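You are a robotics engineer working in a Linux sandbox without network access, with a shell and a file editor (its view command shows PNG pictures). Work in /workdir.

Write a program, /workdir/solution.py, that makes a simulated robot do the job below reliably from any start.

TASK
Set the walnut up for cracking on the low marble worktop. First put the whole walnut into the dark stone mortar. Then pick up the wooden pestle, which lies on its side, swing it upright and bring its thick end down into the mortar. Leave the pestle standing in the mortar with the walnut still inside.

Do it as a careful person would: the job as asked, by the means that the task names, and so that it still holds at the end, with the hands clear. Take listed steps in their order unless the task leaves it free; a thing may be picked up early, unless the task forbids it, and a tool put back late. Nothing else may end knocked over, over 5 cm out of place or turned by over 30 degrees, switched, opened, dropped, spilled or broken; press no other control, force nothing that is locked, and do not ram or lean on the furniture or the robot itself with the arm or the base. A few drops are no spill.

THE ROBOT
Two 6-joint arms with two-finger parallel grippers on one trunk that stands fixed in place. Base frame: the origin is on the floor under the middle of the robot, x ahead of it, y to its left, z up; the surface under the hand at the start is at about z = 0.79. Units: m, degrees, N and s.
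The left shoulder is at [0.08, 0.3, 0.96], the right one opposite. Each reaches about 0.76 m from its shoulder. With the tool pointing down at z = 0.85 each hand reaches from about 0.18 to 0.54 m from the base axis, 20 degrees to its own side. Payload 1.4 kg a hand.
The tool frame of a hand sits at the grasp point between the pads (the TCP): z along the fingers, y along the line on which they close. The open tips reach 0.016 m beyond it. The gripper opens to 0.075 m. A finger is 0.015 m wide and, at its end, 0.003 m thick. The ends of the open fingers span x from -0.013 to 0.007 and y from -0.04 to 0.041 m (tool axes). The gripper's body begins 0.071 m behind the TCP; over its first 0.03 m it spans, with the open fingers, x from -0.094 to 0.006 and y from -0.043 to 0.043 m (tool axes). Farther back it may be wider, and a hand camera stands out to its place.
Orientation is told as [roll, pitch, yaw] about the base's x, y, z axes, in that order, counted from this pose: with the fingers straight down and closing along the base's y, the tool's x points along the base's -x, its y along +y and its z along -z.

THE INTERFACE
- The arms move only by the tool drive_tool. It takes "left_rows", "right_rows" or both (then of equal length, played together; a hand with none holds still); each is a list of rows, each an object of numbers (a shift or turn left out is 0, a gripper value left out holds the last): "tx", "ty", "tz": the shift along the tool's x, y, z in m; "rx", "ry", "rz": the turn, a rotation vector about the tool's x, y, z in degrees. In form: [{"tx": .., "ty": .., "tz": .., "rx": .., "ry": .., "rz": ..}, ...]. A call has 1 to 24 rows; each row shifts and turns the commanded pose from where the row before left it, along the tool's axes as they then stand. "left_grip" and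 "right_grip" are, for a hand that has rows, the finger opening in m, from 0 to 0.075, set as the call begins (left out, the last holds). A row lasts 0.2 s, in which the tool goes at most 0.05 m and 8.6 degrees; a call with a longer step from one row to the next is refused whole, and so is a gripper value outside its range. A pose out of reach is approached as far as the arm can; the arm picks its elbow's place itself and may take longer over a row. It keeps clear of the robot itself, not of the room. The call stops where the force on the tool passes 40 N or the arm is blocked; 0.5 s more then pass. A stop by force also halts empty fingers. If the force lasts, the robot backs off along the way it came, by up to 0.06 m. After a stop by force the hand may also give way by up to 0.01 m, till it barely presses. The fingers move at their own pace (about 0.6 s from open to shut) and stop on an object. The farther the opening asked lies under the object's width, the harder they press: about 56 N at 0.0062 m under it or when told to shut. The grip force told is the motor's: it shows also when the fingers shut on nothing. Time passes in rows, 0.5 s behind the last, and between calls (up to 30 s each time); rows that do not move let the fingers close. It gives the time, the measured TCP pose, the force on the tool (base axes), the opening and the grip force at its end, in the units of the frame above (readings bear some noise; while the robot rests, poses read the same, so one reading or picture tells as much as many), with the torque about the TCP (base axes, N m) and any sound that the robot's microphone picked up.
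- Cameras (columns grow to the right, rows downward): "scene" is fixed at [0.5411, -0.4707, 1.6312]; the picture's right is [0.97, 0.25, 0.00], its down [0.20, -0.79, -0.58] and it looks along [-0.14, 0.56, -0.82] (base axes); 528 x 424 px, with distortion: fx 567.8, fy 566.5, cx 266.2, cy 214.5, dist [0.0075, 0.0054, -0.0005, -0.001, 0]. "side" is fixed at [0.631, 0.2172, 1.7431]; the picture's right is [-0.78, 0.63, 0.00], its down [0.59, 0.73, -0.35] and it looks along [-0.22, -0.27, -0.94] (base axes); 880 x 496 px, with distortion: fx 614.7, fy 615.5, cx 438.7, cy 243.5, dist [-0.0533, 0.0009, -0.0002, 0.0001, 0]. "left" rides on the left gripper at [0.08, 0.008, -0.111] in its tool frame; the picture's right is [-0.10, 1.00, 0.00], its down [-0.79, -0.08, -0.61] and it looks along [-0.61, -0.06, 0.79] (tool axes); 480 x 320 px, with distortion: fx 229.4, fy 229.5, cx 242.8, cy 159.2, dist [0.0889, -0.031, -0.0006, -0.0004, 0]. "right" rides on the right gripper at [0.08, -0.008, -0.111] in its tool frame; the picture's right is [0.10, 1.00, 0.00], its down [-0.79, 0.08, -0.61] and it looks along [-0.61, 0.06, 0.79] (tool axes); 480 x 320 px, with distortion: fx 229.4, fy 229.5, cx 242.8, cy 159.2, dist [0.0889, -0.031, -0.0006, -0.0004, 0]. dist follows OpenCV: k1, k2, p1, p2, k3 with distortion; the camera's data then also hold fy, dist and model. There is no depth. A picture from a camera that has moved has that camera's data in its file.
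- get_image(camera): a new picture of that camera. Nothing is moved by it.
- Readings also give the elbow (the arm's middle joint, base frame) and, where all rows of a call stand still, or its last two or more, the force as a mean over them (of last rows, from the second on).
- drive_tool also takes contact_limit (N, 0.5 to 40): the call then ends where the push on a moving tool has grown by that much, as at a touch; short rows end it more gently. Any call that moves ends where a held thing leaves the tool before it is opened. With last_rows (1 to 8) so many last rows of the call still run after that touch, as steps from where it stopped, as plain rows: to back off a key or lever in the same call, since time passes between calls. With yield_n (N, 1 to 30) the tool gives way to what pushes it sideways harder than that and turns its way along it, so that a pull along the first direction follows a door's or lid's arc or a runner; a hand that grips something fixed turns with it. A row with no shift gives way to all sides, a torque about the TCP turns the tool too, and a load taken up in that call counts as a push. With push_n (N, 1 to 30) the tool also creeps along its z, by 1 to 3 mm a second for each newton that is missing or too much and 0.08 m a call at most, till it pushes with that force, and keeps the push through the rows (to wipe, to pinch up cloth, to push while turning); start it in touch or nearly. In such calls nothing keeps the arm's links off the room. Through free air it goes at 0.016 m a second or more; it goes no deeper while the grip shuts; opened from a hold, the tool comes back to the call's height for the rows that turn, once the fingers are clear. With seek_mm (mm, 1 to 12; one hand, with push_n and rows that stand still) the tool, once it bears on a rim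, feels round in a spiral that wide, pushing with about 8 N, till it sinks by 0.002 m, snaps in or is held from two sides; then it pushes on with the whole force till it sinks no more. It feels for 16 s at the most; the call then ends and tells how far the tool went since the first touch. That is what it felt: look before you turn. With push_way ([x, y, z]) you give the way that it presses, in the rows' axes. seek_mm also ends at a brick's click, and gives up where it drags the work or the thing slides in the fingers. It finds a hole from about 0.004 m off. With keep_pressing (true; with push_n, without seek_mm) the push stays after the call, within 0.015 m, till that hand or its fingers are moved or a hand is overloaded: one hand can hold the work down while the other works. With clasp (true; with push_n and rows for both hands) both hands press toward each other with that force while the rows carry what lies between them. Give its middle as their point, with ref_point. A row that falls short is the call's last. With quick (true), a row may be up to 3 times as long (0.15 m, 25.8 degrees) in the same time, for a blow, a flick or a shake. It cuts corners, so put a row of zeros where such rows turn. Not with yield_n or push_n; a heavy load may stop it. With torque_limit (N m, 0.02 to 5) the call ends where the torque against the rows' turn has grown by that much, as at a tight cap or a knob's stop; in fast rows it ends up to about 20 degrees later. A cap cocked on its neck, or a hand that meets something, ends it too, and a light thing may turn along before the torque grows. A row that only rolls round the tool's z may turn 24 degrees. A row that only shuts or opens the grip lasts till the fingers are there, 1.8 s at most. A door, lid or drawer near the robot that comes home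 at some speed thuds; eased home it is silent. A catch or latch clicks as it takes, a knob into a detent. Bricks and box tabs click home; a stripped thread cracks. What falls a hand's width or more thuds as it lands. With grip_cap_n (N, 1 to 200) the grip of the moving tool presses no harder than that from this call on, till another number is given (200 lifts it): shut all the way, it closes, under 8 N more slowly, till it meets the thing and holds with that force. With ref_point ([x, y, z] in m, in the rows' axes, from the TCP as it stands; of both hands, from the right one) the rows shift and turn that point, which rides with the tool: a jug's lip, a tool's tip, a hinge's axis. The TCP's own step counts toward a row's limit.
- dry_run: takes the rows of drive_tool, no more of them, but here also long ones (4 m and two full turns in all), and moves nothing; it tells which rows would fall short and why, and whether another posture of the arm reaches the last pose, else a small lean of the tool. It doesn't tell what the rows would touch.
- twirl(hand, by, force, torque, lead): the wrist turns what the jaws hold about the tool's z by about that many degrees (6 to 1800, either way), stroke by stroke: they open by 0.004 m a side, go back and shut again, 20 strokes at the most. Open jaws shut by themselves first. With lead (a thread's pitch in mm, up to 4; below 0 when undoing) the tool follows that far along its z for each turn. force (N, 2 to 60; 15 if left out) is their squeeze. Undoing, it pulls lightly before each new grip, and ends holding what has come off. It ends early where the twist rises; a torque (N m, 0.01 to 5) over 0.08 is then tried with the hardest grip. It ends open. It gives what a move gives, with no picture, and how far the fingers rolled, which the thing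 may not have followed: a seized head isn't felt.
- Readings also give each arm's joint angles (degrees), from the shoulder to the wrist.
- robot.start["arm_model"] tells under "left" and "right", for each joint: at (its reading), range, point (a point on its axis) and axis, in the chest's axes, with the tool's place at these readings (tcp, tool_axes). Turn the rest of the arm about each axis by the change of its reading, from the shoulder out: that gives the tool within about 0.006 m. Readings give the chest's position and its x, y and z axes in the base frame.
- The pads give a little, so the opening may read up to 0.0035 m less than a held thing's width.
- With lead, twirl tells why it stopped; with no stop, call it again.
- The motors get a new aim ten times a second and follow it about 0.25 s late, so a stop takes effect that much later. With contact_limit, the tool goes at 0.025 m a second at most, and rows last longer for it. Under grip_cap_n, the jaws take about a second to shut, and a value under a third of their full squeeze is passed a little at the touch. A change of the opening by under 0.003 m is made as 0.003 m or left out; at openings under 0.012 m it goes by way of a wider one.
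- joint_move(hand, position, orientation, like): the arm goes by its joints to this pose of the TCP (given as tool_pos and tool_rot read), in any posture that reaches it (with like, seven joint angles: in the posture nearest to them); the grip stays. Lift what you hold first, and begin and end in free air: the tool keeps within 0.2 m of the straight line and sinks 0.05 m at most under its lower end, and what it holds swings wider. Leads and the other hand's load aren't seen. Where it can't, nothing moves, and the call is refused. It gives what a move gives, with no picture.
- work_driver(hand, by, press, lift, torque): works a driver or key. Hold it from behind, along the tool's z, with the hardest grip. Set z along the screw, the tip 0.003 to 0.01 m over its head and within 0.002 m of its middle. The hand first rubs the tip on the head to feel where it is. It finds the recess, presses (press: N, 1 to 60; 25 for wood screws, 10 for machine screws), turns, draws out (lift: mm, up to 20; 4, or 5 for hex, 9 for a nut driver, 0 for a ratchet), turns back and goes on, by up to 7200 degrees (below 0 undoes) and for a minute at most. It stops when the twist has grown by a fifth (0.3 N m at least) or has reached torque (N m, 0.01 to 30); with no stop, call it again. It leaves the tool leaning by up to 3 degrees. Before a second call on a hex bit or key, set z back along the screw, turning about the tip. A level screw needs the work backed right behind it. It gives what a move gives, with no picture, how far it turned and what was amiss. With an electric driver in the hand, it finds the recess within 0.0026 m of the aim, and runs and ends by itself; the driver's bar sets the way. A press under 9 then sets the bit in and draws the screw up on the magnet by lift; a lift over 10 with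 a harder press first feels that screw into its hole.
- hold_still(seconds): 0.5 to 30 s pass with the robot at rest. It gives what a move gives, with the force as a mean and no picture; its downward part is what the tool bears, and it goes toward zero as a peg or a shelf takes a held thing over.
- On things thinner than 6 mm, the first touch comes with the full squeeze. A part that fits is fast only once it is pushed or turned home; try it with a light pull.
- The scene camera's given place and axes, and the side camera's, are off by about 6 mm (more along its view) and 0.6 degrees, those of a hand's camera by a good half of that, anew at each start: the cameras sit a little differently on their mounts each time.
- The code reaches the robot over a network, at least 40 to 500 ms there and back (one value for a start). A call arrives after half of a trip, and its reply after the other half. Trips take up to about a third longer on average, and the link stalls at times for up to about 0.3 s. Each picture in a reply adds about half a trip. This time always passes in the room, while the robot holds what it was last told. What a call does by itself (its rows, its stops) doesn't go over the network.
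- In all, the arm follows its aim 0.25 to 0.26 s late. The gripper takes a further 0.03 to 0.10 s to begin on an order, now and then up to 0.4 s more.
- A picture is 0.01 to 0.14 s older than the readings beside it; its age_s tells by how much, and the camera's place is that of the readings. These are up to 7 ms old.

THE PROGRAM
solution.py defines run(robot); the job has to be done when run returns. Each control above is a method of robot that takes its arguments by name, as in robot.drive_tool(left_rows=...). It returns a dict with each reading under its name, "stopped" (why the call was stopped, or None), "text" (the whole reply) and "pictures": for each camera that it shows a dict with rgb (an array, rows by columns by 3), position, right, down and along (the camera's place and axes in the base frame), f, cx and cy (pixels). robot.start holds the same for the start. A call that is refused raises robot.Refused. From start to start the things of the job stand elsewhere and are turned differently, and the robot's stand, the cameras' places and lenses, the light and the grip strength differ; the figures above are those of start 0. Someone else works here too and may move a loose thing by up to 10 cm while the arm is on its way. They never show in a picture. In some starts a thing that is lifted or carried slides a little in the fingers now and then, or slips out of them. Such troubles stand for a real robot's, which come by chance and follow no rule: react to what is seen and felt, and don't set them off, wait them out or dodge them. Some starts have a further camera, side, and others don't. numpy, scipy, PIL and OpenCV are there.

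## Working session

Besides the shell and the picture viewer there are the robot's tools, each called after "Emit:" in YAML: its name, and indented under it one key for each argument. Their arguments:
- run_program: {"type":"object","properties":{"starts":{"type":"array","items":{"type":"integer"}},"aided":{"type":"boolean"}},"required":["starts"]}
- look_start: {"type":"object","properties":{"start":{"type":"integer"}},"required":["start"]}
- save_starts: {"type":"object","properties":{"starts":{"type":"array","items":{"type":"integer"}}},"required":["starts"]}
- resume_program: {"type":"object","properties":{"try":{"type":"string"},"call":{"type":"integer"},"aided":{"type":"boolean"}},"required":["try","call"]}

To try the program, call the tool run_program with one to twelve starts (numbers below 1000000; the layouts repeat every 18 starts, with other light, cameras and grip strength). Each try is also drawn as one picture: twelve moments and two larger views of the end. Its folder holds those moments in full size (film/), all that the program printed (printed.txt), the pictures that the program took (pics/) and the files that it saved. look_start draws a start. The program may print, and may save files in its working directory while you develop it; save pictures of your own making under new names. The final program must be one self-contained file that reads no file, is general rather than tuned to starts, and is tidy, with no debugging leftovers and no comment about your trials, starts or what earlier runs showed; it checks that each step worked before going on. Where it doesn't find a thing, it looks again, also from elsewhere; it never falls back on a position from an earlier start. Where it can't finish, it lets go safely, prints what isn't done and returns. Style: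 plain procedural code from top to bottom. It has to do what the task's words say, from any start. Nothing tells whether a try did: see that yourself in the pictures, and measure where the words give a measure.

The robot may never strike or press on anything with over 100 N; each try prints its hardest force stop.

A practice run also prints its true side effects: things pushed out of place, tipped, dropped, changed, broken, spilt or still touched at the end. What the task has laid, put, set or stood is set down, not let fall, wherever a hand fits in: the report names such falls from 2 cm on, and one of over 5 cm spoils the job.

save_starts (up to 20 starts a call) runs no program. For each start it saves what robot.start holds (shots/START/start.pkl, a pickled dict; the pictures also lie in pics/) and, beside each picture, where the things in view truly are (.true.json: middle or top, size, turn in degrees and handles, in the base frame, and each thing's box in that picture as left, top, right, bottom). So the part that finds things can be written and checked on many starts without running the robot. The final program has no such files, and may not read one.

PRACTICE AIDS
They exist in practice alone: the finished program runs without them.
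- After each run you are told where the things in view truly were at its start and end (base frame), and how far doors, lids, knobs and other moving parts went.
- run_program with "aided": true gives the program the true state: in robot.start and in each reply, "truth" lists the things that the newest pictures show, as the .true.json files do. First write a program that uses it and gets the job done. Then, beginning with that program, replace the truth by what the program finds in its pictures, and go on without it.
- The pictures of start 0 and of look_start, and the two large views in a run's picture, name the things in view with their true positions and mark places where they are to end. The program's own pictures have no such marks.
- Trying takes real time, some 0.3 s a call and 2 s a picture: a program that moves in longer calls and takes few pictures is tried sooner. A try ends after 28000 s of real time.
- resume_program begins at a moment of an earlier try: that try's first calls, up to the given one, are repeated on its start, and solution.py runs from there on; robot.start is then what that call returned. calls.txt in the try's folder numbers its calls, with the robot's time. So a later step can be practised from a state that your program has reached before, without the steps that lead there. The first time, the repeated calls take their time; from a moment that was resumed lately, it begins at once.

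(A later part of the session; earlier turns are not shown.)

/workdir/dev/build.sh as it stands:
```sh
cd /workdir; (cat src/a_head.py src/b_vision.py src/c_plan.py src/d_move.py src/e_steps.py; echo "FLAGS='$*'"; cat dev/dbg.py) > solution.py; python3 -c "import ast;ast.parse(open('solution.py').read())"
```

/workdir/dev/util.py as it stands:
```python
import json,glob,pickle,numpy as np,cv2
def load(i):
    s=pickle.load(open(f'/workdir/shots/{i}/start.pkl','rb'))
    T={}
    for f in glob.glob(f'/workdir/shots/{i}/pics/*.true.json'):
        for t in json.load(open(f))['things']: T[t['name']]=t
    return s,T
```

```bash
cd /workdir && cat src/e_steps.py
```

```text
# ---------------------------------------------------------------- finding the things

def fixed_views(job):
    return [look(job, camera) for camera in job.robot.start["pictures"] if camera not in HANDS]


def find_on_worktop(views, name, cover, least):
    """Find a resting thing in several views; it keeps where each camera saw it."""
    fits = {view.camera: find_in_view(view, name, cover=cover) for view in views}
    fits = {camera: fit for camera, fit in fits.items() if fit is not None and certainty(fit) > least}
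    for camera, fit in fits.items(): SHOW(camera, fit)  #dev
    if not fits:
        return None
    best = max(fits.values(), key=certainty)
    fits = {camera: fit for camera, fit in fits.items() if np.linalg.norm(fit.middle - best.middle) < 0.04}
    x, y, _ = np.average([fit.middle for fit in fits.values()], 0, [certainty(fit) for fit in fits.values()])
    thing = resting(name, x, y, np.degrees(np.arctan2(best.axis[1], best.axis[0])))
    thing.sightings = fits
    return thing


def find_thing(job, views, name, least):
    """Find a thing on the worktop or in the mortar."""
    if name == "mortar":
        return find_on_worktop(views, name, [], least)
    mortar = job.things["mortar"]
    if name == "pestle":
        lying = find_on_worktop(views, name, [mortar], least)
        if lying is not None and max(fit.seen for fit in lying.sightings.values()) > 0.75:
            return lying
        return find_pestle_in_mortar(aligned(views, mortar), mortar) or lying
    cover = [job.things["pestle"]] if "pestle" in job.things else []
    inside = [find_walnut_in_mortar(view, mortar, cover) for view in aligned(views, mortar)]
    inside = [walnut for walnut in inside if walnut is not None]
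    for walnut in inside: NOTE("inside", (walnut.middle - mortar.middle).round(3), round(walnut.quality, 2), round(walnut.seen, 2))  #dev
    if not inside:
        return find_on_worktop(views, name, [mortar] + cover, least)
    walnut = thing_at(name, np.average([fit.middle for fit in inside], 0, [fit.seen for fit in inside]), heading(0.0))
    walnut.in_mortar = True
    return walnut


def held_things(job):
    return [in_room(load, *tool_pose(job, hand)) for hand, load in job.loads.items()]


def look_from(job, hand, point, slant):
    """Bring a hand's camera to look at a point, and note where it shows the mortar; gives no view if it can't get there."""
    try:
        travel(job, hand, *plan_view(job, hand, point, 0.3, slant))
    except Trouble as trouble:
        print("Cannot look from there: %s." % trouble)
        return []
    view = look(job, hand)
    if "mortar" in job.things:
        view.mortar = find_in_view(view, "mortar", job.things["mortar"].middle, 0.06, held_things(job))
        SHOW("from hand", view.mortar)  #dev
    return [view]


def look_across_mortar(job, hand):
    """A view from the side of what stands in the mortar or hangs over it."""
    return look_from(job, hand, np.r_[job.things["mortar"].middle[:2], RIM], (55, 75))


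def locate(job, views, name):
    """Find a thing in these views, or else from other places, one after another."""
    places = [(np.array([x, y, TOP]), (0, 90)) for x, y in LOOKOUTS]
    if name != "mortar":
        places.insert(0, (np.r_[job.things["mortar"].middle[:2], FLOOR], (0, 28)))
    thing = find_thing(job, views, name, 0.3)
    while thing is None:
        if not places:
            raise Lost("the %s is not to be found" % name)
        point, slant = places.pop(0)
        hand = other(*job.loads) if job.loads else "left" if point[1] > 0 else "right"
        thing = find_thing(job, look_from(job, hand, point, slant) + fixed_views(job), name, 0.25)
        park(job, hand)
    job.things[name] = thing
    SHOW("located %s" % thing.in_mortar, thing)  #dev


def inspect(job, hand, name, distance):
    """Correct a thing's place by the hand's camera from nearby; tells whether it is still there."""
    thing = job.things[name]
    travel(job, hand, *plan_view(job, hand, thing.middle + (0.05 * UP if name == "mortar" else 0), distance))
    fit = find_in_view(look(job, hand), name, thing.middle, 0.14)
    SHOW("close", fit)  #dev
    if fit is None or np.linalg.norm(fit.middle - thing.middle) > 0.04:
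        return False
    if name == "mortar":
        thing.middle[:2], thing.sightings[hand] = fit.middle[:2], fit
    else:
        job.things[name] = fit
    return True


def mortar_in_place(job, views):
    """Whether the views that show the mortar show it where they last did."""
    sightings, verdicts = job.things["mortar"].sightings, []
    for view in views:
        if view.camera in sightings:
            fit = fit_resting(view, sightings[view.camera], 0.01, held_things(job))
            SHOW("still? %s %.3f" % (view.camera, np.linalg.norm(fit.middle - sightings[view.camera].middle)), fit)  #dev
            if fit.seen > (0.25 if view.camera in HANDS else 0.4):
                verdicts.append(fit.quality > 0.5 and np.linalg.norm(fit.middle - sightings[view.camera].middle) < 0.012)
    return any(verdicts) or not verdicts


# ---------------------------------------------------------------- taking and laying down

def turn_of(thing):
    """The turn about the vertical that a grasp has to follow."""
    return turn(UP, np.degrees(np.arctan2(thing.axis[1], thing.axis[0])) if thing.name == "pestle" else 0.0)


def follow(job, hand, name, first):
    """Correct a lying thing's place by the hand's camera on the way to it; tells whether it is still there."""
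    before, view = job.things[name], look(job, hand)
    fit = fit_resting(view, before, 0.012)
    if name == "pestle" and not first:      # from so near its ends may not show, and the fit may slide along it
        spread = turn_of(before) @ np.diag([0.0007, 0.02, 0.002])
        steady = fit_outline([view], before, spread, np.diag([0.5, 0.5, 10]), 0.008, pivot=view.pivot)
        NOTE("loose %.2f steady %.2f" % (fit.quality, steady.quality))  #dev
        fit = fit if fit.quality > steady.quality + 0.15 else steady
    SHOW("follow", fit)  #dev
    if fit.quality > 0.45:
        job.things[name] = fit
    return fit.filled > 0.55 and np.linalg.norm(fit.middle - before.middle) < 0.025


def see_load(job, hand):
    """Find by the hand's camera how its load lies between the fingers."""
    pos, axes = tool_pose(job, hand)
    load, view = job.loads[hand], look(job, hand)
    if load.name == "walnut":
        fit = fit_outline([view], in_room(load, pos, axes), axes @ np.diag([0.006, 0.001, 0.006]), np.diag([20, 20, 20]), 0.01)
        fit.axis = axes @ load.axis
    else:
        guesses = [thing_at(load.name, PAD + swing @ (load.middle - PAD), swing @ load.axis)
                   for swing in (turn([0, 1, 0], degrees) for degrees in (0, -15, -30))]
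        fits = [fit_outline([view], in_room(guess, pos, axes), axes @ np.diag([0.004, 0.001, 0.003]), axes @ np.diag([0.01, 5, 1]), 0.008)
                for guess in guesses]
        fit = max(fits, key=lambda fit: fit.quality + 0.1 * (fit is fits[0]))
        NOTE([(round(f.quality, 2), round(angle_between(f.axis, axes @ load.axis))) for f in fits])  #dev
    SHOW("held", fit)  #dev
    if fit.quality > 0.55:
        job.loads[hand] = in_tool(fit, pos, axes)
    NOTE("load", load.middle.round(4), load.axis.round(3), "->", job.loads[hand].middle.round(4), job.loads[hand].axis.round(3))  #dev


def back_off(job, hand):
    """Draw the open fingers away from what lies between them."""
    pos, axes = tool_pose(job, hand)
    move(job, hand, pos + 0.065 * approach_way(axes), axes)


def take(job, hand, name, grasp):
    """Bring the open fingers round a thing, looking on the way, then grip it and lift it."""
    score, place, axes = grasp
    if score == -np.inf:
        raise Trouble("the %s hand cannot get at the %s" % (hand, name))
    lying = not job.things[name].in_mortar
    own_axes = turn_of(job.things[name]).T @ axes
    set_fingers(job, hand, OPENING[name] if lying else OPEN)
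    for stage, back in enumerate((0.05, 0.022, 0.0, 0.0)):
        axes = turn_of(job.things[name]) @ own_axes
        pos = grasp_position(along_axis(job.things[name], place), axes) + back * approach_way(axes)
        if stage == 0:
            travel(job, hand, pos, axes)
            if not mortar_in_place(job, fixed_views(job)):
                raise Trouble("the mortar has been moved")
        elif np.linalg.norm(tool_pose(job, hand)[0] - pos) > 0.006:
            move(job, hand, pos, axes, 0.008)
        else:
            continue
        if lying and not follow(job, hand, name, stage == 0):
            back_off(job, hand)
            raise Trouble("the %s is no longer where it was seen" % name)
    NOTE("target", grasp_position(along_axis(job.things[name], place), axes).round(4), tool_pose(job, hand)[0])  #dev

    set_fingers(job, hand, 0, GRIP)
    if not 0.016 < finger_gap(job, hand) < 0.04:
        set_fingers(job, hand, OPENING[name])
        back_off(job, hand)
        raise Trouble("the %s hand missed the %s" % (hand, name))
    pos, axes = tool_pose(job, hand)
    load = in_tool(job.things.pop(name), pos, axes)
    axis = load.axis if name == "pestle" else np.cross(axes[2], [0, -1, 0])
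    job.loads[hand] = thing_at(name, load.middle * [1, 0, 1], axis * [1, 0, 1])
    move(job, hand, *raised(job, hand, pos, axes, 0.05))
    see_load(job, hand)


def let_go(job, hand):
    """Open the fingers, first by a little so that the load comes to rest, and back away from it."""
    load = job.loads.pop(hand)
    job.things[load.name] = in_room(load, *tool_pose(job, hand))
    set_fingers(job, hand, finger_gap(job, hand) + 0.008)
    set_fingers(job, hand, OPENING[load.name])
    back_off(job, hand)


def lay_down(job, hand, taker):
    """Lay the hand's load on a free part of the worktop."""
    pos, axes = plan_rest(job, hand, job.loads[hand], taker)
    NOTE("rest", DBG, pos.round(4))  #dev
    travel(job, hand, pos + 0.03 * UP, axes)
    press_down(job, hand, 18)
    PEEK(job, "laid")  #dev
    if abs(tool_pose(job, hand)[0][2] - pos[2]) > 0.018:
        raise Trouble("the %s did not come down on the worktop" % job.loads[hand].name)
    let_go(job, hand)


# ---------------------------------------------------------------- the job

def put_walnut_in(job):
    """Take the walnut, lower it into the mortar as far as the hand fits, and let it go."""
    hand = min(HANDS, key=lambda h: min(plan_walnut_release(job, h, PAD)[0], 1.0) - 0.02 * plan_walnut_grasp(job, h)[0])
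    if not inspect(job, hand, "walnut", 0.26):
        raise Trouble("the walnut is no longer where it was seen")
    take(job, hand, "walnut", plan_walnut_grasp(job, hand))
    for attempt in range(4):
        if attempt:
            locate(job, fixed_views(job), "mortar")
        if not inspect(job, hand, "mortar", 0.22):
            continue
        see_load(job, hand)
        height, over, pos, axes = plan_walnut_release(job, hand, job.loads[hand].middle)
        NOTE("release", height, DBG, pos.round(4))  #dev
        if height == np.inf:
            raise Trouble("the %s hand cannot reach into the mortar" % hand)
        travel(job, hand, over, axes)
        if not mortar_in_place(job, [look(job, hand)] + fixed_views(job)):
            continue
        for share in (0.6, 0.25, 0.0):
            move(job, hand, pos + share * (over - pos), axes, 0.007)
        PEEK(job, "at release")  #dev
        if tool_pose(job, hand)[0][2] < pos[2] + 0.018:
            break
        move(job, hand, over, axes)
    else:
        raise Trouble("the walnut does not get into the mortar")
    del job.loads[hand]
    set_fingers(job, hand, finger_gap(job, hand) + 0.01)
    move(job, hand, over + 0.015 * UP, axes)


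def sight_pestle(job, hand, views):
    """Correct the held pestle's pose by how the cameras show it over the mortar."""
    pos, axes = tool_pose(job, hand)
    expected = in_room(job.loads[hand], pos, axes)
    views = aligned(views, job.things["mortar"])
    for view in views:
        view.free = np.maximum(view.free, cv2.dilate((view.brown > 0.8).astype(np.float32), np.ones((9, 9), np.uint8)))
    fits = [fit_outline(views, thing_at("pestle", expected.middle - sag * UP, expected.axis),
                        np.diag([0.012, 0.012, 0.004 * len(views)]), np.diag([4, 4, 0.01]), 0.025)
            for sag in SAGS[:2 * len(views) - 1]]
    for fit in fits: SHOW("sighted", fit)  #dev
    fit = max(fits, key=lambda fit: fit.quality * fit.seen ** 0.5, default=None)
    if fit is not None and fit.quality > 0.4 and fit.seen > 0.3:
        RELATE(job, expected, fit)  #dev
        job.loads[hand] = in_tool(fit, pos, axes)


def foot_of(job, hand):
    return along_axis(in_room(job.loads[hand], *tool_pose(job, hand)), 0.0)


def lower_pestle(job, hand, azimuth, side):
    """Lower the thick end along the mortar's wall and edge the walnut aside; gives its height over the floor."""
    for stage in (ENTERED, AT_WALL):
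        move(job, hand, *stand_pose(job, job.loads[hand], azimuth, side, stage), 0.008)
    press_down(job, hand, 20)
    PEEK(job, "first touch %s" % (foot_of(job, hand) - np.r_[job.things["mortar"].middle[:2], FLOOR]).round(3))  #dev
    for _ in range(3):
        if foot_of(job, hand)[2] < FLOOR + 0.006:
            break
        press_down(job, hand, 12, -0.005 * heading(side))
        PEEK(job, "slid %s" % (foot_of(job, hand) - np.r_[job.things["mortar"].middle[:2], FLOOR]).round(3))  #dev
    return foot_of(job, hand)[2] - FLOOR


def stand_pestle(job, hand):
    """Swing the held pestle upright, bring it down in the mortar beside the walnut, and lean it on the rim."""
    avoid = 60 * (job.things["walnut"].middle - job.things["mortar"].middle) * [1, 1, 0]
    for _ in range(5):
        score, azimuth, side = plan_stand(job, hand, job.loads[hand], avoid)
        NOTE("stand", round(score, 2), DBG, avoid.round(2))  #dev
        if score == -np.inf:
            raise Trouble("the pestle cannot be stood in the mortar as it is held")
        travel(job, hand, *stand_pose(job, job.loads[hand], azimuth, side, OVER))
        views = fixed_views(job)
        if not mortar_in_place(job, views):
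            locate(job, views, "mortar")
            continue
        sight_pestle(job, hand, look_across_mortar(job, other(hand)) + views)
        settle(job, hand, *stand_pose(job, job.loads[hand], azimuth, side, OVER), within=0.012)
        if lower_pestle(job, hand, azimuth, side) < 0.013:
            break
        pos, axes = tool_pose(job, hand)
        move(job, hand, pos + 0.1 * UP, axes)
        avoid = 1.5 * heading(side)
    else:
        raise Trouble("the pestle does not reach the mortar's floor")

    pos, axes = tool_pose(job, hand)
    foot = foot_of(job, hand)
    lean = Rotation.align_vectors([leaning(LEANED[2] - 2, heading(side))], [axes @ job.loads[hand].axis])[0].as_matrix()
    move(job, hand, foot + lean @ (pos - foot) + 0.008 * UP, lean @ axes, 0.005)
    PEEK(job, "leaned")  #dev
    let_go(job, hand)
    PEEK(job, "let go")  #dev


def put_pestle_in(job):
    """Take the pestle and stand it in the mortar; where it lies awkwardly for that, lay it nearer first."""
    def ease(hand):
        return pestle_grasps(job, hand, (0.1, 0.14, 0.16))[:1] or [(-3.0,)]

    stander = max(HANDS, key=lambda h: plan_stand(job, h, pestle_in_hand(WAIST, 0))[0] + ease(h)[0][0])
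    hand = stander if ease(stander)[0][0] > -3 else other(stander)
    if job.things["pestle"].in_mortar:
        grasp = plan_pestle_grasp(job, hand)
    else:
        for wanted in (5.5, 4.5, -np.inf):
            if not inspect(job, hand, "pestle", 0.27):
                raise Trouble("the pestle is no longer where it was seen")
            grasp = plan_pestle_grasp(job, hand)
            NOTE("grasp", grasp[:2], grasp[2] is not None and angle_between(grasp[2][:, 2], -UP))  #dev
            if hand == stander and grasp[0] >= wanted:
                break
            take(job, hand, "pestle", (pestle_grasps(job, hand, (0.09, 0.1, 0.115)) + [grasp])[0])
            lay_down(job, hand, stander)
            if hand != stander:
                return
    take(job, hand, "pestle", grasp)
    stand_pestle(job, hand)
    job.pestle_set = True


def take_pestle_out(job):
    """Lay the pestle back on the worktop, to make way for the walnut."""
    grasps = {hand: (pestle_grasps(job, hand, (0.14, 0.16)) + [(-np.inf, None, None)])[0] for hand in HANDS}
    hand = max(HANDS, key=lambda h: grasps[h][0])
    take(job, hand, "pestle", grasps[hand])
    lay_down(job, hand, hand)


def clear_hands(job):
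    """Set down whatever is still held, open the fingers and take both hands out of the way."""
    for hand in HANDS:
        if hand in job.loads:
            lay_down(job, hand, hand)
        if finger_gap(job, hand) < 0.035:
            set_fingers(job, hand, 0.05)
        park(job, hand)


def next_step(job):
    """See how things stand and give the step that comes next; None when the job is done."""
    views = fixed_views(job)
    TELL("survey")  #dev
    locate(job, views, "mortar")
    if not job.pestle_set:
        locate(job, views, "pestle")
    if job.pestle_set or job.things["pestle"].in_mortar:
        hand = "left" if job.things["mortar"].middle[1] > 0.1 else "right"
        views += look_across_mortar(job, hand)
        park(job, hand)
        locate(job, views, "pestle")
    pestle, walnut = job.things["pestle"], job.things.get("walnut")
    if pestle.in_mortar and walnut is not None and walnut.in_mortar:
        walnut = find_thing(job, views, "walnut", 0.5) or walnut      # the pestle may hide it
        job.things["walnut"] = walnut
    else:
        locate(job, views, "walnut")
    job.pestle_set &= pestle.in_mortar and angle_between(pestle.axis, UP) < 40
    if not job.things["walnut"].in_mortar:
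        return take_pestle_out if pestle.in_mortar else put_walnut_in
    return None if job.pestle_set else put_pestle_in


def give_up(job):
    """Leave the hands empty and clear, and say what is not done."""
    try:
        clear_hands(job)
    except (Trouble, job.robot.Refused) as trouble:
        print("The hands could not be cleared: %s." % trouble)
    if "walnut" in job.things and job.things["walnut"].in_mortar:
        print("Not done: the walnut is in the mortar, but the pestle has not been seen standing in it.")
    else:
        print("Not done: the walnut has not been seen in the mortar, nor has the pestle been stood on it.")


def run(robot):
    job = SimpleNamespace(robot=robot, reading=robot.start, things={}, loads={}, pestle_set=False,
                          bare=np.zeros(GRID_X.shape, bool), camera_shift={hand: np.zeros(3) for hand in HANDS},
                          arms={hand: arm_geometry(robot.start, hand) for hand in HANDS})
    job.homes = {hand: tool_pose(job, hand) for hand in HANDS}
    for hand in HANDS:
        job.camera_shift[hand] = calibrate_camera(job, make_view(job, hand, robot.start["pictures"][hand]))[0]

    for _ in range(12):
        try:
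            clear_hands(job)
            step = next_step(job)
            if step is None:
                print("The walnut is in the mortar and the pestle stands in it.")
                return
            step(job)
        except Lost as trouble:
            print("Giving up: %s." % trouble)
            break
        except (Trouble, robot.Refused) as trouble:
            print("Trying again: %s." % trouble)
            NOTE("TROUBLE", trouble)  #dev
    give_up(job)
```

```bash
cd /workdir && cat dev/dbg.py dev/sum.sh dev/tr.sh dev/t12.py; ls runs dev
```

```text
import pickle
NM={'mortar':'stone mortar','walnut':'walnut','pestle':'pestle'}
LOG=[]; CALLS=[0]; TRUTH={}; LINES=[]
def NOTE(*a): LINES.append(' '.join(str(x) for x in a).replace('np.float64',''))
def _truth(r):
    tr=r.get('truth',[]); tr=tr.get('things',[]) if isinstance(tr,dict) else tr
    for t in tr: TRUTH[t['name']]=t
def TRACE(job,hand,rows,options):
    r=job.reading; CALLS[0]+=1
    NOTE('    c%d t%.0f %s n%d %s -> %s %s gap %.4f F%s %s'%(CALLS[0],r['t'],hand[0],len(rows),{k:np.round(v,3).tolist() for k,v in options.items()} or '',r[hand+'_tool_pos'],r[hand+'_tool_rot'],r[hand+'_finger_gap'],r[hand+'_ft_force'],r['stopped'] or ''),
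      *[l[:160] for l in r['text'].split('\n') if 'reach' in l or 'sound' in l or 'heard' in l or 'push' in l])
def look(job,camera):
    r=job.robot.get_image(camera=camera); CALLS[0]+=1
    _truth(r)
    LOG.append(dict(camera=camera,picture=r['pictures'][camera],reading={k:v for k,v in job.reading.items() if k not in('pictures','text')},shift=dict(job.camera_shift),truth=dict(TRUTH),things={k:(v.middle,v.axis) for k,v in job.things.items() if v is not None}))
    return make_view(job,camera,r['pictures'][camera])
def SHOW(label,fit):
    if fit is None: NOTE(label,'none #%d'%(len(LOG)-1)); return
    t=TRUTH.get(NM[fit.name]); 
    NOTE(label,'#%d'%(len(LOG)-1),fit.name,fit.middle.round(4),fit.axis.round(2),'q %.2f seen %.2f fill %.2f apart %.2f strain %.1f'%(fit.quality,fit.seen,fit.filled,fit.apart,fit.strain) if hasattr(fit,'strain') else 'q %.2f'%fit.quality, '' if t is None else 'vs truth %s'%((fit.middle-t['centre'])*1e3).round(0))
    if LOG: LOG[-1].setdefault('fits',[]).append((fit.name,fit.middle,fit.axis))
def TELL(label):
    NOTE('TRUE',label,'#%d'%(len(LOG)-1),*['%s %s y%s t%s z%s |'%(n,t['centre'],t.get('yaw'),t.get('tilt'),t.get('foot_top_z')) for n in NM for t in [TRUTH.get(NM[n])] if t])
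def SAVE():
    pickle.dump(LOG,open('log.pkl','wb')); open('trace.txt','w').write('\n'.join(LINES)+'\n')
def PEEK(job,label):
    if TRUTH: look(job,'scene'); TELL(label)
    else: NOTE(label)
def RELATE(job,expected,seen):
    m=np.r_[job.things['mortar'].middle[:2],TOP+0.058]
    if TRUTH:
        t=np.array(TRUTH['pestle']['centre'])-TRUTH['stone mortar']['centre']
        NOTE('  relative error: kin',((expected.middle-m-t)*1e3).round(),'seen',((seen.middle-m-t)*1e3).round(),'tilt kin %.1f seen %.1f true %s'%(angle_between(expected.axis,UP),angle_between(seen.axis,UP),TRUTH['pestle']['tilt']))
    else: NOTE('  seen-kin',((seen.middle-expected.middle)*1e3).round(),'tilt kin %.1f seen %.1f'%(angle_between(expected.axis,UP),angle_between(seen.axis,UP)))
_run=run
def run(robot):
    try: _run(robot)
    finally: SAVE()
if 'noside' in FLAGS:
    def fixed_views(job): return [look(job,'scene')]
# short account of runs: troubles, stand details
for r in "$@"; do echo "== $r"; sh dev/tr.sh $r 200 | grep "TROUBLE\|^stand \|^grasp \|^release \|relative\|seen-kin\|TRUE first\|TRUE slid\|TRUE le\|^first\|^slid\|standing?\|Traceback"| sed 's/mortar \[[^|]*| walnut \[[^|]*| pestle/pestle/; s/relative error/err/' | cut -c1-130; done
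# tr.sh run [pattern-from] : trace without drive lines
grep -v "^    c\|^  travel" runs/$1/trace.txt | sed 's/ y[-0-9.]* t/ t/g; s/ z\[[^]]*\]//g' | cut -c1-${2:-190}
import sys; sys.path.insert(0,'dev')
from tfind import *
exec(open('src/c_plan.py').read())
s,T=load(0); job=mkjob(s)
print('release height/pitch, stand score per hand over mortar places')
for y in np.arange(.14,-.29,-.07):
    row=[]
    for x in np.arange(.36,.81,.055):
        job.things={'mortar':resting('mortar',x,y)}; c=[]
        r=min(plan_walnut_release(job,h,PAD)[0] for h in HANDS)
        c=[plan_stand(job,h,pestle_in_hand(WAIST,0))[0] for h in HANDS]
        row.append('%3s %4.1f %4.1f'%('%d'%((r-.836)*1e3) if r<9 else '--',*c))
    print('y %5.2f'%y,' |'.join(row))
dev:
__pycache__
a.png
b.png
build.sh
bx.sh
c.png
cal.py
crop.py
dbg.py
exp1.py
exp_head.py
grip.py
kin.py
maps.py
mont.py
o1.txt
o2.txt
p.png
prof.py
s.png
stats.py
sum.sh
t10.py
t11.py
t12.py
t2.py
t3.py
t4.py
t5.py
t6.py
t7.py
t8.py
t9.py
tfind.py
tplan.py
tr.sh
util.py
vlog.py

runs:
003_start0
005_start0
005_start4
006_start0
006_start4
007_start0
008_start0
009_start0
009_start1
009_start2
010_start3
010_start5
010_start6
010_start7
010_start8
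010_start9
011_start10
011_start11
011_start12
011_start13
011_start14
011_start15
011_start16
011_start17
012_start28
012_start29
012_start35
```

```bash
cd /workdir && sh dev/build.sh && time python3 dev/t12.py
```

```text
release height/pitch, stand score per hand over mortar places
y  0.14  32  2.6  3.5 | 32  2.8  3.5 | 32  3.2  3.5 | 32  3.3  3.5 | 36  3.5  3.5 | 36  3.5  3.5 | 52  3.5  1.5 | 64  3.5 -inf | --  2.7 -inf
y  0.07  32  2.8  3.3 | 32  3.0  3.4 | 32  3.2  3.5 | 32  3.5  3.5 | 36  3.5  3.5 | 40  3.5  3.5 | 56  3.5  3.5 | 68  3.5 -inf | -- -inf -inf
y  0.00  32  3.1  3.1 | 32  3.2  3.2 | 32  3.4  3.4 | 36  3.5  3.5 | 36  3.5  3.5 | 52  3.5  3.5 | 60  3.5  3.5 | --  3.2  3.2 | -- -inf -inf
y -0.07  32  3.3  2.8 | 32  3.4  3.0 | 32  3.5  3.2 | 32  3.5  3.5 | 36  3.5  3.5 | 40  3.5  3.5 | 56  3.5  3.5 | 68 -inf  3.5 | -- -inf -inf
y -0.14  32  3.5  2.6 | 32  3.5  2.8 | 32  3.5  3.2 | 32  3.5  3.3 | 36  3.5  3.5 | 36  3.5  3.5 | 52  1.5  3.5 | 64 -inf  3.5 | -- -inf  2.7
y -0.21  32  2.9  2.5 | 32  2.0  2.7 | 32  2.2  3.0 | 32  2.5  3.3 | 32  3.5  3.5 | 36  1.5  3.5 | 44 -inf  3.5 | 60 -inf  3.5 | -- -inf  3.3
y -0.28  32 -inf  0.8 | 32 -inf  2.7 | 32 -inf  3.0 | 32 -inf  3.2 | 32 -inf  3.5 | 36 -inf  3.5 | 44 -inf  3.5 | 60 -inf  3.5 | -- -inf  3.5
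real	0m10.181s
user	0m9.865s
sys	0m0.383s
```

```bash
cd /workdir && cat dev/tfind.py | head -40; python3 - <<'E'
import json,glob
for n in range(18):
    f=glob.glob('shots/%d/**/*scene*.true.json'%n,recursive=True)[0]
    d=json.load(open(f)); th=d['things'] if isinstance(d,dict) else d
    print(n,' | '.join('%s %s %s'%(t['name'][:10],[round(x,2) for x in t['centre'][:2]],round(t.get('yaw',0))) for t in th))
E
```

```text
import sys,time; sys.path.insert(0,'dev')
from util import *; from mont import mont
exec(open('src/a_head.py').read()+open('src/b_vision.py').read())
def mkjob(s): return SimpleNamespace(loads={},bare=np.zeros(GRID_X.shape,bool),reading=s,arms={h:arm_geometry(s,h) for h in HANDS},camera_shift={h:np.zeros(3) for h in HANDS})
NM={'mortar':'stone mortar','walnut':'walnut','pestle':'pestle'}
if __name__=='__main__':
  ids=eval(sys.argv[1]); E={n:[] for n in NM}; Q={n:[] for n in NM}; F={n:[] for n in NM}; t0=time.time()
  for i in ids:
    s,T=load(i); job=mkjob(s)
    if i==0:
        for h in HANDS:
            p,R=tool_pose(job,h); q,sp=inverse(job.arms[h],p,R); print(q.round(1),sp,s[h+'_joint angles'])
            q=np.array([20,30,60,-20,35,70.]); p,R,_,_=forward(job.arms[h],q); print(inverse(job.arms[h],p,R))
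    for c in ['scene','side']:
        if c not in s['pictures']: continue
        v=make_view(job,c,s['pictures'][c]); cover=[]
        for n in ['mortar','pestle','walnut']:
            DEBUG_FITS.clear(); f=find_in_view(v,n,cover=cover); tr=np.array(T[NM[n]]['centre'])
            if n!='walnut' and f: cover=cover+[f]
            for g in DEBUG_FITS:
                if g.quality>0 and np.linalg.norm(g.middle-tr)>0.05: F[n].append((round(g.quality,2),round(g.seen,2),round(float(g.filled),2),round(g.apart,2),round(certainty(g),2),i,c))
            if f is None or np.linalg.norm(f.middle-tr)>0.04 or (n=='pestle' and f.axis[0]<0.99):
                print(i,c,n,'MISS' if f is None else ('BAD',(f.middle-tr).round(3),f.axis.round(2)),[(round(g.quality,2),round(g.seen,2),round(float(g.filled),2),round(g.apart,2)) for g in DEBUG_FITS if g.quality>0 and np.linalg.norm(g.middle-tr)<0.04])
            else: E[n].append(f.middle-tr); Q[n].append((f.quality,f.seen,f.filled,f.apart,certainty(f)))
  for n in NM:
    e=np.array(E[n])*1e3; print(n,len(e),'mean',e.mean(0).round(1),'sd',e.std(0).round(1),'max',np.abs(e).max(0).round(1),'Qmin',np.min(Q[n],0).round(2),'Qmed',np.median(Q[n],0).round(2))
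    print('   false',[tuple(map(lambda a:round(float(a),2) if not isinstance(a,(str,int)) else a,x)) for x in sorted(F[n],key=lambda x:-x[4])[:4]])
  print(time.time()-t0)
def draw(v,things,centre=None,half=60,size=420):
    im=(255*(v.rgb[...,::-1]/255)**.55).astype(np.uint8); im[v.free<.5,0]//=2
    if centre is None: k=size/im.shape[1]; o=np.zeros(2); im=cv2.resize(im,None,fx=k,fy=k,interpolation=cv2.INTER_AREA)
    else:
        m=project(v,centre)[0].astype(int); o=m-half; k=size/2/half
        im=cv2.resize(cv2.copyMakeBorder(im,half,half,half,half,0)[m[1]:m[1]+2*half,m[0]:m[0]+2*half],(size,size),interpolation=cv2.INTER_CUBIC)
    for t,col in zip(things,[(0,0,255),(0,255,0),(255,0,0),(0,255,255),(255,0,255),(255,255,0)]*3):
        for q in outline_points(v,t)[1]: cv2.circle(im,tuple(((q-o+.5)*k-.5).round().astype(int).tolist()),1,col,-1)
    return im
0 walnut [0.63, -0.12] 31 | stone mort [0.47, 0.0] -8 | pestle [0.55, 0.15] 0 | curtain ri [0.33, 0.18] 0 | pecorino p [0.62, -0.39] -96 | curtain ri [0.33, -0.14] 0 | pecorino p [0.62, -0.45] -82 | wooden boa [0.65, -0.42] -90 | dry bread  [0.68, -0.39] -98 | curtain ri [0.33, 0.06] 0 | dry bread  [0.68, -0.45] -95
1 walnut [0.65, -0.17] 45 | stone mort [0.67, -0.04] -70 | pestle [0.6, 0.15] 0 | curtain ri [0.38, 0.32] 0 | curtain ri [0.38, -0.25] 0 | curtain ri [0.38, -0.37] 0 | curtain ri [0.38, 0.18] 0 | curtain ri [0.38, -0.46] 0 | curtain ri [0.38, -0.14] 0 | pecorino p [0.67, -0.39] -96 | curtain ri [0.38, 0.06] 0 | curtain ri [0.38, -0.54] 0 | curtain ri [0.38, -0.05] 0 | pecorino p [0.67, -0.45] -82 | wooden boa [0.7, -0.42] -90 | dry bread  [0.72, -0.39] -98
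2 walnut [0.61, -0.1] 3 | stone mort [0.44, -0.04] 165 | pestle [0.55, 0.15] 0 | curtain ri [0.33, 0.32] 0 | curtain ri [0.33, -0.25] 0 | curtain ri [0.33, -0.37] 0 | curtain ri [0.33, 0.18] 0 | pecorino p [0.62, -0.39] -96 | curtain ri [0.33, -0.46] 0 | curtain ri [0.33, -0.14] 0 | pecorino p [0.62, -0.45] -82 | wooden boa [0.65, -0.42] -90 | dry bread  [0.68, -0.39] -98 | curtain ri [0.33, 0.06] 0 | dry bread  [0.68, -0.45] -95 | curtain ri [0.33, -0.05] 0
3 walnut [0.41, -0.12] 111 | stone mort [0.61, -0.07] -49 | pestle [0.55, 0.15] 0 | curtain ri [0.33, -0.37] 0 | curtain ri [0.33, 0.18] 0 | pecorino p [0.62, -0.39] -96 | curtain ri [0.33, -0.14] 0 | pecorino p [0.62, -0.45] -82 | wooden boa [0.65, -0.42] -90 | dry bread  [0.68, -0.39] -98 | curtain ri [0.33, 0.06] 0 | dry bread  [0.68, -0.45] -95 | curtain ri [0.33, -0.05] 0 | curtain ri [0.33, -0.7] 0
4 walnut [0.46, -0.13] -49 | stone mort [0.76, 0.02] -95 | pestle [0.6, 0.2] 0 | curtain ri [0.38, -0.32] 0 | curtain ri [0.38, 0.37] 0 | curtain ri [0.38, 0.23] 0 | curtain ri [0.38, -0.2] 0 | curtain ri [0.38, -0.41] 0 | curtain ri [0.38, -0.49] 0 | curtain ri [0.38, 0.1] 0 | curtain ri [0.38, -0.09] 0 | pecorino p [0.67, -0.34] -96 | pecorino p [0.67, -0.4] -82 | wooden boa [0.7, -0.37] -90 | dry bread  [0.72, -0.34] -98 | dry bread  [0.72, -0.4] -95
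5 walnut [0.41, -0.18] 10 | stone mort [0.62, -0.03] -144 | pestle [0.5, 0.1] 0 | pecorino p [0.57, -0.5] -82 | dry bread  [0.62, -0.44] -98 | wooden boa [0.6, -0.47] -90 | dry bread  [0.62, -0.5] -95 | curtain ri [0.28, 0.64] 0
6 walnut [0.6, -0.19] 150 | stone mort [0.65, 0.0] 144 | pestle [0.55, 0.2] 0 | curtain ri [0.33, 0.37] 0 | curtain ri [0.33, 0.23] 0 | curtain ri [0.33, -0.2] 0 | curtain ri [0.33, -0.41] 0 | pecorino p [0.62, -0.34] -96 | pecorino p [0.62, -0.4] -82 | curtain ri [0.33, -0.49] 0 | curtain ri [0.33, 0.1] 0 | wooden boa [0.65, -0.37] -90 | curtain ri [0.33, -0.09] 0 | dry bread  [0.68, -0.34] -98 | dry bread  [0.68, -0.4] -95 | bowl [0.67, -0.65] 103
7 walnut [0.47, -0.07] 14 | stone mort [0.66, -0.03] -162 | pestle [0.6, 0.15] 0 | curtain ri [0.38, 0.32] 0 | curtain ri [0.38, -0.25] 0 | curtain ri [0.38, -0.37] 0 | curtain ri [0.38, 0.18] 0 | curtain ri [0.38, -0.46] 0 | curtain ri [0.38, -0.14] 0 | pecorino p [0.67, -0.39] -96 | curtain ri [0.38, 0.06] 0 | curtain ri [0.38, -0.54] 0 | curtain ri [0.38, -0.05] 0 | pecorino p [0.67, -0.45] -82 | wooden boa [0.7, -0.42] -90 | dry bread  [0.72, -0.39] -98
8 walnut [0.44, -0.27] -55 | stone mort [0.47, -0.04] 103 | pestle [0.55, 0.1] 0 | curtain ri [0.33, -0.3] 0 | curtain ri [0.33, -0.19] 0 | curtain ri [0.33, 0.13] 0 | pecorino p [0.62, -0.44] -96 | curtain ri [0.33, -0.1] 0 | pecorino p [0.62, -0.5] -82 | wooden boa [0.65, -0.47] -90 | dry bread  [0.68, -0.44] -98 | dry bread  [0.68, -0.5] -95
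9 walnut [0.49, -0.22] -131 | stone mort [0.46, -0.11] 11 | pestle [0.5, 0.1] 0 | curtain ri [0.28, -0.3] 0 | curtain ri [0.28, 0.27] 0 | pecorino p [0.57, -0.44] -96 | curtain ri [0.28, -0.42] 0 | curtain ri [0.28, -0.19] 0 | pecorino p [0.57, -0.5] -82 | wooden boa [0.6, -0.47] -90 | curtain ri [0.28, -0.51] 0 | curtain ri [0.28, -0.1] 0 | dry bread  [0.62, -0.5] -95 | curtain ri [0.28, -0.59] 0 | curtain ri [0.28, 0.01] 0
10 walnut [0.52, -0.13] 112 | stone mort [0.69, -0.11] -86 | pestle [0.6, 0.2] 0 | curtain ri [0.38, -0.32] 0 | curtain ri [0.38, 0.37] 0 | curtain ri [0.38, 0.23] 0 | curtain ri [0.38, -0.2] 0 | curtain ri [0.38, -0.41] 0 | curtain ri [0.38, -0.49] 0 | curtain ri [0.38, 0.1] 0 | curtain ri [0.38, -0.09] 0 | pecorino p [0.67, -0.34] -96 | pecorino p [0.67, -0.4] -82 | wooden boa [0.7, -0.37] -90 | dry bread  [0.72, -0.34] -98 | dry bread  [0.72, -0.4] -95
11 walnut [0.64, -0.24] -151 | stone mort [0.69, -0.03] -156 | pestle [0.6, 0.1] 0 | curtain ri [0.38, -0.3] 0 | curtain ri [0.38, 0.27] 0 | curtain ri [0.38, -0.19] 0 | curtain ri [0.38, -0.42] 0 | curtain ri [0.38, 0.13] 0 | curtain ri [0.38, -0.1] 0 | curtain ri [0.38, -0.51] 0 | pecorino p [0.67, -0.44] -96 | pecorino p [0.67, -0.5] -82 | curtain ri [0.38, 0.01] 0 | wooden boa [0.7, -0.47] -90 | dry bread  [0.72, -0.44] -98 | dry bread  [0.72, -0.5] -95
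12 walnut [0.64, -0.24] 93 | stone mort [0.7, -0.04] 94 | pestle [0.6, 0.1] 0 | curtain ri [0.38, -0.3] 0 | curtain ri [0.38, 0.27] 0 | curtain ri [0.38, -0.19] 0 | curtain ri [0.38, -0.42] 0 | curtain ri [0.38, 0.13] 0 | curtain ri [0.38, -0.1] 0 | curtain ri [0.38, -0.51] 0 | pecorino p [0.67, -0.44] -96 | curtain ri [0.38, 0.64] 0 | pecorino p [0.67, -0.5] -82 | wooden boa [0.7, -0.47] -90 | dry bread  [0.72, -0.44] -98 | dry bread  [0.72, -0.5] -95
13 walnut [0.4, -0.16] -34 | stone mort [0.62, -0.16] 157 | pestle [0.55, 0.15] 0 | curtain ri [0.33, 0.32] 0 | curtain ri [0.33, -0.25] 0 | curtain ri [0.33, 0.18] 0 | pecorino p [0.62, -0.39] -96 | curtain ri [0.33, -0.46] 0 | curtain ri [0.33, -0.14] 0 | wooden boa [0.65, -0.42] -90 | dry bread  [0.68, -0.39] -98 | curtain ri [0.33, 0.06] 0 | curtain ri [0.33, -0.05] 0 | dry bread  [0.68, -0.45] -95
14 walnut [0.46, -0.09] -96 | stone mort [0.69, -0.01] -163 | pestle [0.6, 0.15] 0 | curtain ri [0.38, 0.32] 0 | curtain ri [0.38, -0.25] 0 | curtain ri [0.38, -0.37] 0 | curtain ri [0.38, 0.18] 0 | curtain ri [0.38, -0.46] 0 | curtain ri [0.38, -0.14] 0 | pecorino p [0.67, -0.39] -96 | curtain ri [0.38, -0.54] 0 | curtain ri [0.38, 0.06] 0 | curtain ri [0.38, -0.05] 0 | pecorino p [0.67, -0.45] -82 | wooden boa [0.7, -0.42] -90 | dry bread  [0.72, -0.39] -98
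15 walnut [0.51, -0.12] -107 | stone mort [0.61, 0.02] 78 | pestle [0.55, 0.2] 0 | curtain ri [0.33, -0.2] 0 | pecorino p [0.62, -0.34] -96 | pecorino p [0.62, -0.4] -82 | wooden boa [0.65, -0.37] -90 | curtain ri [0.33, 0.1] 0 | dry bread  [0.68, -0.34] -98 | curtain ri [0.33, -0.09] 0 | dry bread  [0.68, -0.4] -95 | bowl [0.67, -0.65] 103
16 walnut [0.38, -0.23] 82 | stone mort [0.55, -0.17] -67 | pestle [0.5, 0.15] 0 | pecorino p [0.57, -0.39] -96 | pecorino p [0.57, -0.45] -82 | wooden boa [0.6, -0.42] -90 | dry bread  [0.62, -0.39] -98 | dry bread  [0.62, -0.45] -95
17 walnut [0.59, -0.1] 146 | stone mort [0.47, -0.01] -74 | pestle [0.55, 0.2] 0 | curtain ri [0.33, -0.32] 0 | pecorino p [0.62, -0.34] -96 | pecorino p [0.62, -0.4] -82 | wooden boa [0.65, -0.37] -90 | curtain ri [0.33, 0.1] 0 | dry bread  [0.68, -0.34] -98 | dry bread  [0.68, -0.4] -95 | curtain ri [0.33, 0.73] 0 | bowl [0.67, -0.65] 103
```

```bash
cd /workdir && grep -n "def plan_walnut_release" -A22 src_v2/c_plan.py src_v1/c_plan.py | cut -d- -f3- | cut -c1-170; grep -h "^release\|at release" runs/01[012]*/trace.txt | cut -c1-230
```

```text
src_v2/c_plan.py:108:def plan_walnut_release(job, hand, grip):
    """The pose that brings the walnut, held at grip in the tool, deepest into the mortar, and its height there."""
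    mortar = job.things["mortar"]
    azimuth = bearing(job, hand, mortar.middle)
    pitch, ahead, height = combinations(range(15, 86, 5), np.arange(-0.025, 0.021, 0.005), np.arange(FLOOR + 0.02, RIM + 0.025, 0.004))
    axes = aim(azimuth, pitch)
    walnut = np.c_[np.tile(mortar.middle[:2], (len(pitch), 1)), height] + ahead[:, None] * heading(azimuth)
    pos = walnut - axes @ grip
    room = hand_room(job, hand, pos, axes, 0.042)
    good = (mortar_distance(mortar, walnut) > 0.02) & (spare_reach(job, hand, pos, axes) > 3) & (room > 0.006)
    best = np.where(good, height - 0.7 * np.minimum(room, 0.012) + 0.1 * np.abs(ahead), np.inf).argmin()
    DBG[:] = [float(x) for x in (pitch[best], ahead[best].round(3), room[best].round(3))]  #dev
    return pos[best], axes[best], height[best] if good.any() else np.inf


def holding(load, foot, axis, fingers):
    """Tool poses that hold a load with its lower end at foot and along axis, the fingers pointing as near as may be."""
    ahead = unit(UP - load.axis * load.axis[2])
    own = np.stack([load.axis, ahead, np.cross(load.axis, ahead)], -1)
    fingers = unit(fingers - axis * (fingers * axis).sum(-1, keepdims=True))
    axis = np.broadcast_to(axis, fingers.shape)
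    axes = np.stack([axis, fingers, np.cross(axis, fingers)], -1) @ own.T
    return foot - axes @ along_axis(load, 0.0), axes

src_v1/c_plan.py:86:def plan_walnut_release(job, hand, grip):
    """The pose that brings the walnut, held at grip in the tool, deepest into the mortar, and its height there."""
    mortar = job.things["mortar"]
    azimuth = bearing(job, hand, mortar.middle)
    pitch, ahead, height = combinations(np.arange(15, 86, 2.5), np.arange(-0.025, 0.031, 0.005),
                                        np.arange(FLOOR + 0.017, RIM + 0.012, 0.003))
    axes = aim(azimuth, pitch)
    walnut = np.c_[np.tile(mortar.middle[:2], (len(pitch), 1)), height] + ahead[:, None] * heading(azimuth)
    pos = walnut - axes @ grip
    good = (mortar_distance(mortar, walnut) > 0.017) & (spare_reach(job, hand, pos, axes) > 3)
    pos, axes, height = pos[good], axes[good], height[good]
    room = hand_room(job, hand, pos, axes, WALNUT_RELEASE, ignore=("walnut",)) if good.any() else np.zeros(0)
    if not (room > 0.002).any():
        return None, None, np.inf
    best = np.where(room > 0.002, height - 0.7 * np.minimum(room, 0.008), np.inf).argmin()
    DBG[:]=[float(x) for x in (pitch[good][best],ahead[good][best].round(3),room[best].round(3))]
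    return pos[best], axes[best], height[best]


def in_tool(thing, pos, axes):
    return thing_at(thing.name, axes.T @ (thing.middle - pos), axes.T @ thing.axis)


release 0.8725 [35.0, 0.02, 0.008] [ 0.6214 -0.062   0.8761]
TRUE at release #16 mortar [0.609, -0.066, 0.848] y-49.0 t0 z[0.79, 0.906] | walnut [0.631, -0.059, 0.873] y108.0 t35 z[0.851, 0.895] | pestle [0.55, 0.15, 0.807] y0.0 t92 z[0.785, 0.828] |
release 0.8765000000000001 [45.0, 0.015, 0.006] [ 0.6372 -0.0072  0.882 ]
TRUE at release #16 mortar [0.616, -0.031, 0.848] y-144.0 t0 z[0.79, 0.906] | walnut [0.632, -0.019, 0.837] y34.0 t44 z[0.813, 0.861] | pestle [0.5, 0.1, 0.807] y0.0 t92 z[0.785, 0.828] |
release 0.8885000000000001 [50.0, 0.02, 0.007] [0.6539 0.0017 0.8895]
TRUE at release #16 mortar [0.645, 0.003, 0.848] y144.0 t0 z[0.79, 0.906] | walnut [0.664, 0.009, 0.899] y162.0 t31 z[0.874, 0.924] | pestle [0.55, 0.2, 0.807] y0.0 t92 z[0.785, 0.828] |
release 0.8845000000000001 [50.0, 0.02, 0.006] [ 0.6691 -0.0277  0.8855]
TRUE at release #16 mortar [0.655, -0.034, 0.848] y-162.0 t0 z[0.79, 0.906] | walnut [0.679, -0.023, 0.88] y0.0 t45 z[0.854, 0.906] | pestle [0.6, 0.15, 0.807] y0.0 t92 z[0.785, 0.828] |
release 0.8565 [20.0, 0.0, 0.006] [ 0.4676 -0.0413  0.8682]
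TRUE at release #16 mortar [0.472, -0.039, 0.848] y103.0 t0 z[0.79, 0.906] | walnut [0.479, -0.035, 0.854] y-31.0 t13 z[0.834, 0.874] | pestle [0.55, 0.1, 0.807] y0.0 t92 z[0.785, 0.828] |
release 0.8565 [15.0, 0.0, 0.006] [ 0.4543 -0.111   0.8658]
TRUE at release #16 mortar [0.463, -0.109, 0.848] y11.0 t0 z[0.79, 0.906] | walnut [0.468, -0.107, 0.855] y171.0 t20 z[0.832, 0.877] | pestle [0.5, 0.1, 0.807] y0.0 t92 z[0.785, 0.828] |
release 0.8885000000000001 [45.0, 0.01, 0.006] [ 0.6842 -0.1152  0.8899]
TRUE at release #13 mortar [0.685, -0.109, 0.848] y-86.0 t0 z[0.79, 0.906] | walnut [0.691, -0.114, 0.896] y109.0 t35 z[0.874, 0.918] | pestle [0.6, 0.2, 0.807] y0.0 t92 z[0.785, 0.828] |
release 0.8885000000000001 [55.0, 0.015, 0.007] [ 0.6942 -0.0283  0.8925]
TRUE at release #12 mortar [0.685, -0.032, 0.848] y-156.0 t0 z[0.79, 0.906] | walnut [0.703, -0.024, 0.895] y-131.0 t30 z[0.871, 0.92] | pestle [0.6, 0.1, 0.807] y0.0 t92 z[0.785, 0.828] |
release 0.8965000000000001 [55.0, 0.01, 0.009] [ 0.6983 -0.0417  0.8998]
TRUE at release #12 mortar [0.7, -0.043, 0.848] y94.0 t0 z[0.79, 0.906] | walnut [0.703, -0.037, 0.898] y109.0 t29 z[0.877, 0.919] | pestle [0.6, 0.1, 0.807] y0.0 t92 z[0.785, 0.828] |
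release 0.8685 [30.0, 0.015, 0.008] [ 0.6235 -0.1521  0.8739]
TRUE at release #12 mortar [0.616, -0.156, 0.848] y157.0 t0 z[0.79, 0.906] | walnut [0.633, -0.149, 0.859] y-48.0 t25 z[0.836, 0.883] | pestle [0.55, 0.15, 0.807] y0.0 t92 z[0.785, 0.828] |
release 0.8925000000000001 [60.0, 0.02, 0.008] [ 0.7025 -0.0022  0.8955]
TRUE at release #12 mortar [0.691, -0.006, 0.848] y-163.0 t0 z[0.79, 0.906] | walnut [0.712, 0.007, 0.903] y-113.0 t62 z[0.876, 0.93] | pestle [0.6, 0.15, 0.807] y0.0 t92 z[0.785, 0.828] |
release 0.8805000000000001 [45.0, 0.02, 0.006] [0.6289 0.0278 0.8809]
TRUE at release #12 mortar [0.615, 0.023, 0.848] y78.0 t0 z[0.79, 0.906] | walnut [0.634, 0.032, 0.879] y-106.0 t39 z[0.852, 0.905] | pestle [0.55, 0.2, 0.807] y0.0 t92 z[0.785, 0.828] |
release 0.8605 [20.0, 0.005, 0.006] [ 0.5484 -0.1737  0.8677]
TRUE at release #12 mortar [0.548, -0.171, 0.848] y-67.0 t0 z[0.79, 0.906] | walnut [0.557, -0.173, 0.862] y82.0 t20 z[0.84, 0.883] | pestle [0.5, 0.15, 0.807] y0.0 t92 z[0.785, 0.828] |
release inf [15.0, -0.025, -0.031] [ 0.4591 -0.0313  0.8439]
release 0.8645 [15.0, 0.0, 0.007] [ 0.4757 -0.0134  0.8719]
TRUE at release #26 mortar [0.471, -0.015, 0.848] y-74.0 t0 z[0.79, 0.906] | walnut [0.477, -0.016, 0.858] y160.0 t15 z[0.837, 0.879] | pestle [0.55, 0.2, 0.807] y0.0 t92 z[0.785, 0.828] |
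release 0.8845000000000001 [45.0, 0.01, 0.007] [ 0.6874 -0.114   0.8885]
TRUE at release #11 mortar [0.685, -0.109, 0.848] y-86.0 t0 z[0.79, 0.906] | walnut [0.691, -0.112, 0.886] y108.0 t35 z[0.864, 0.908] | pestle [0.6, 0.2, 0.807] y0.0 t92 z[0.785, 0.828] |
release 0.8845000000000001 [55.0, 0.015, 0.008] [ 0.6957 -0.0291  0.8921]
TRUE at release #15 mortar [0.685, -0.032, 0.848] y-156.0 t0 z[0.79, 0.906] | walnut [0.703, -0.026, 0.891] y-133.0 t27 z[0.867, 0.915] | pestle [0.6, 0.1, 0.807] y0.0 t92 z[0.785, 0.828] |
release 0.8645 [15.0, 0.0, 0.006] [ 0.4151 -0.0174  0.8664]
TRUE at release #14 mortar [0.408, -0.021, 0.848] y-75.0 t0 z[0.79, 0.906] | walnut [0.419, -0.017, 0.862] y163.0 t9 z[0.843, 0.881] | pestle [0.55, 0.2, 0.807] y0.0 t92 z[0.785, 0.828] |
```

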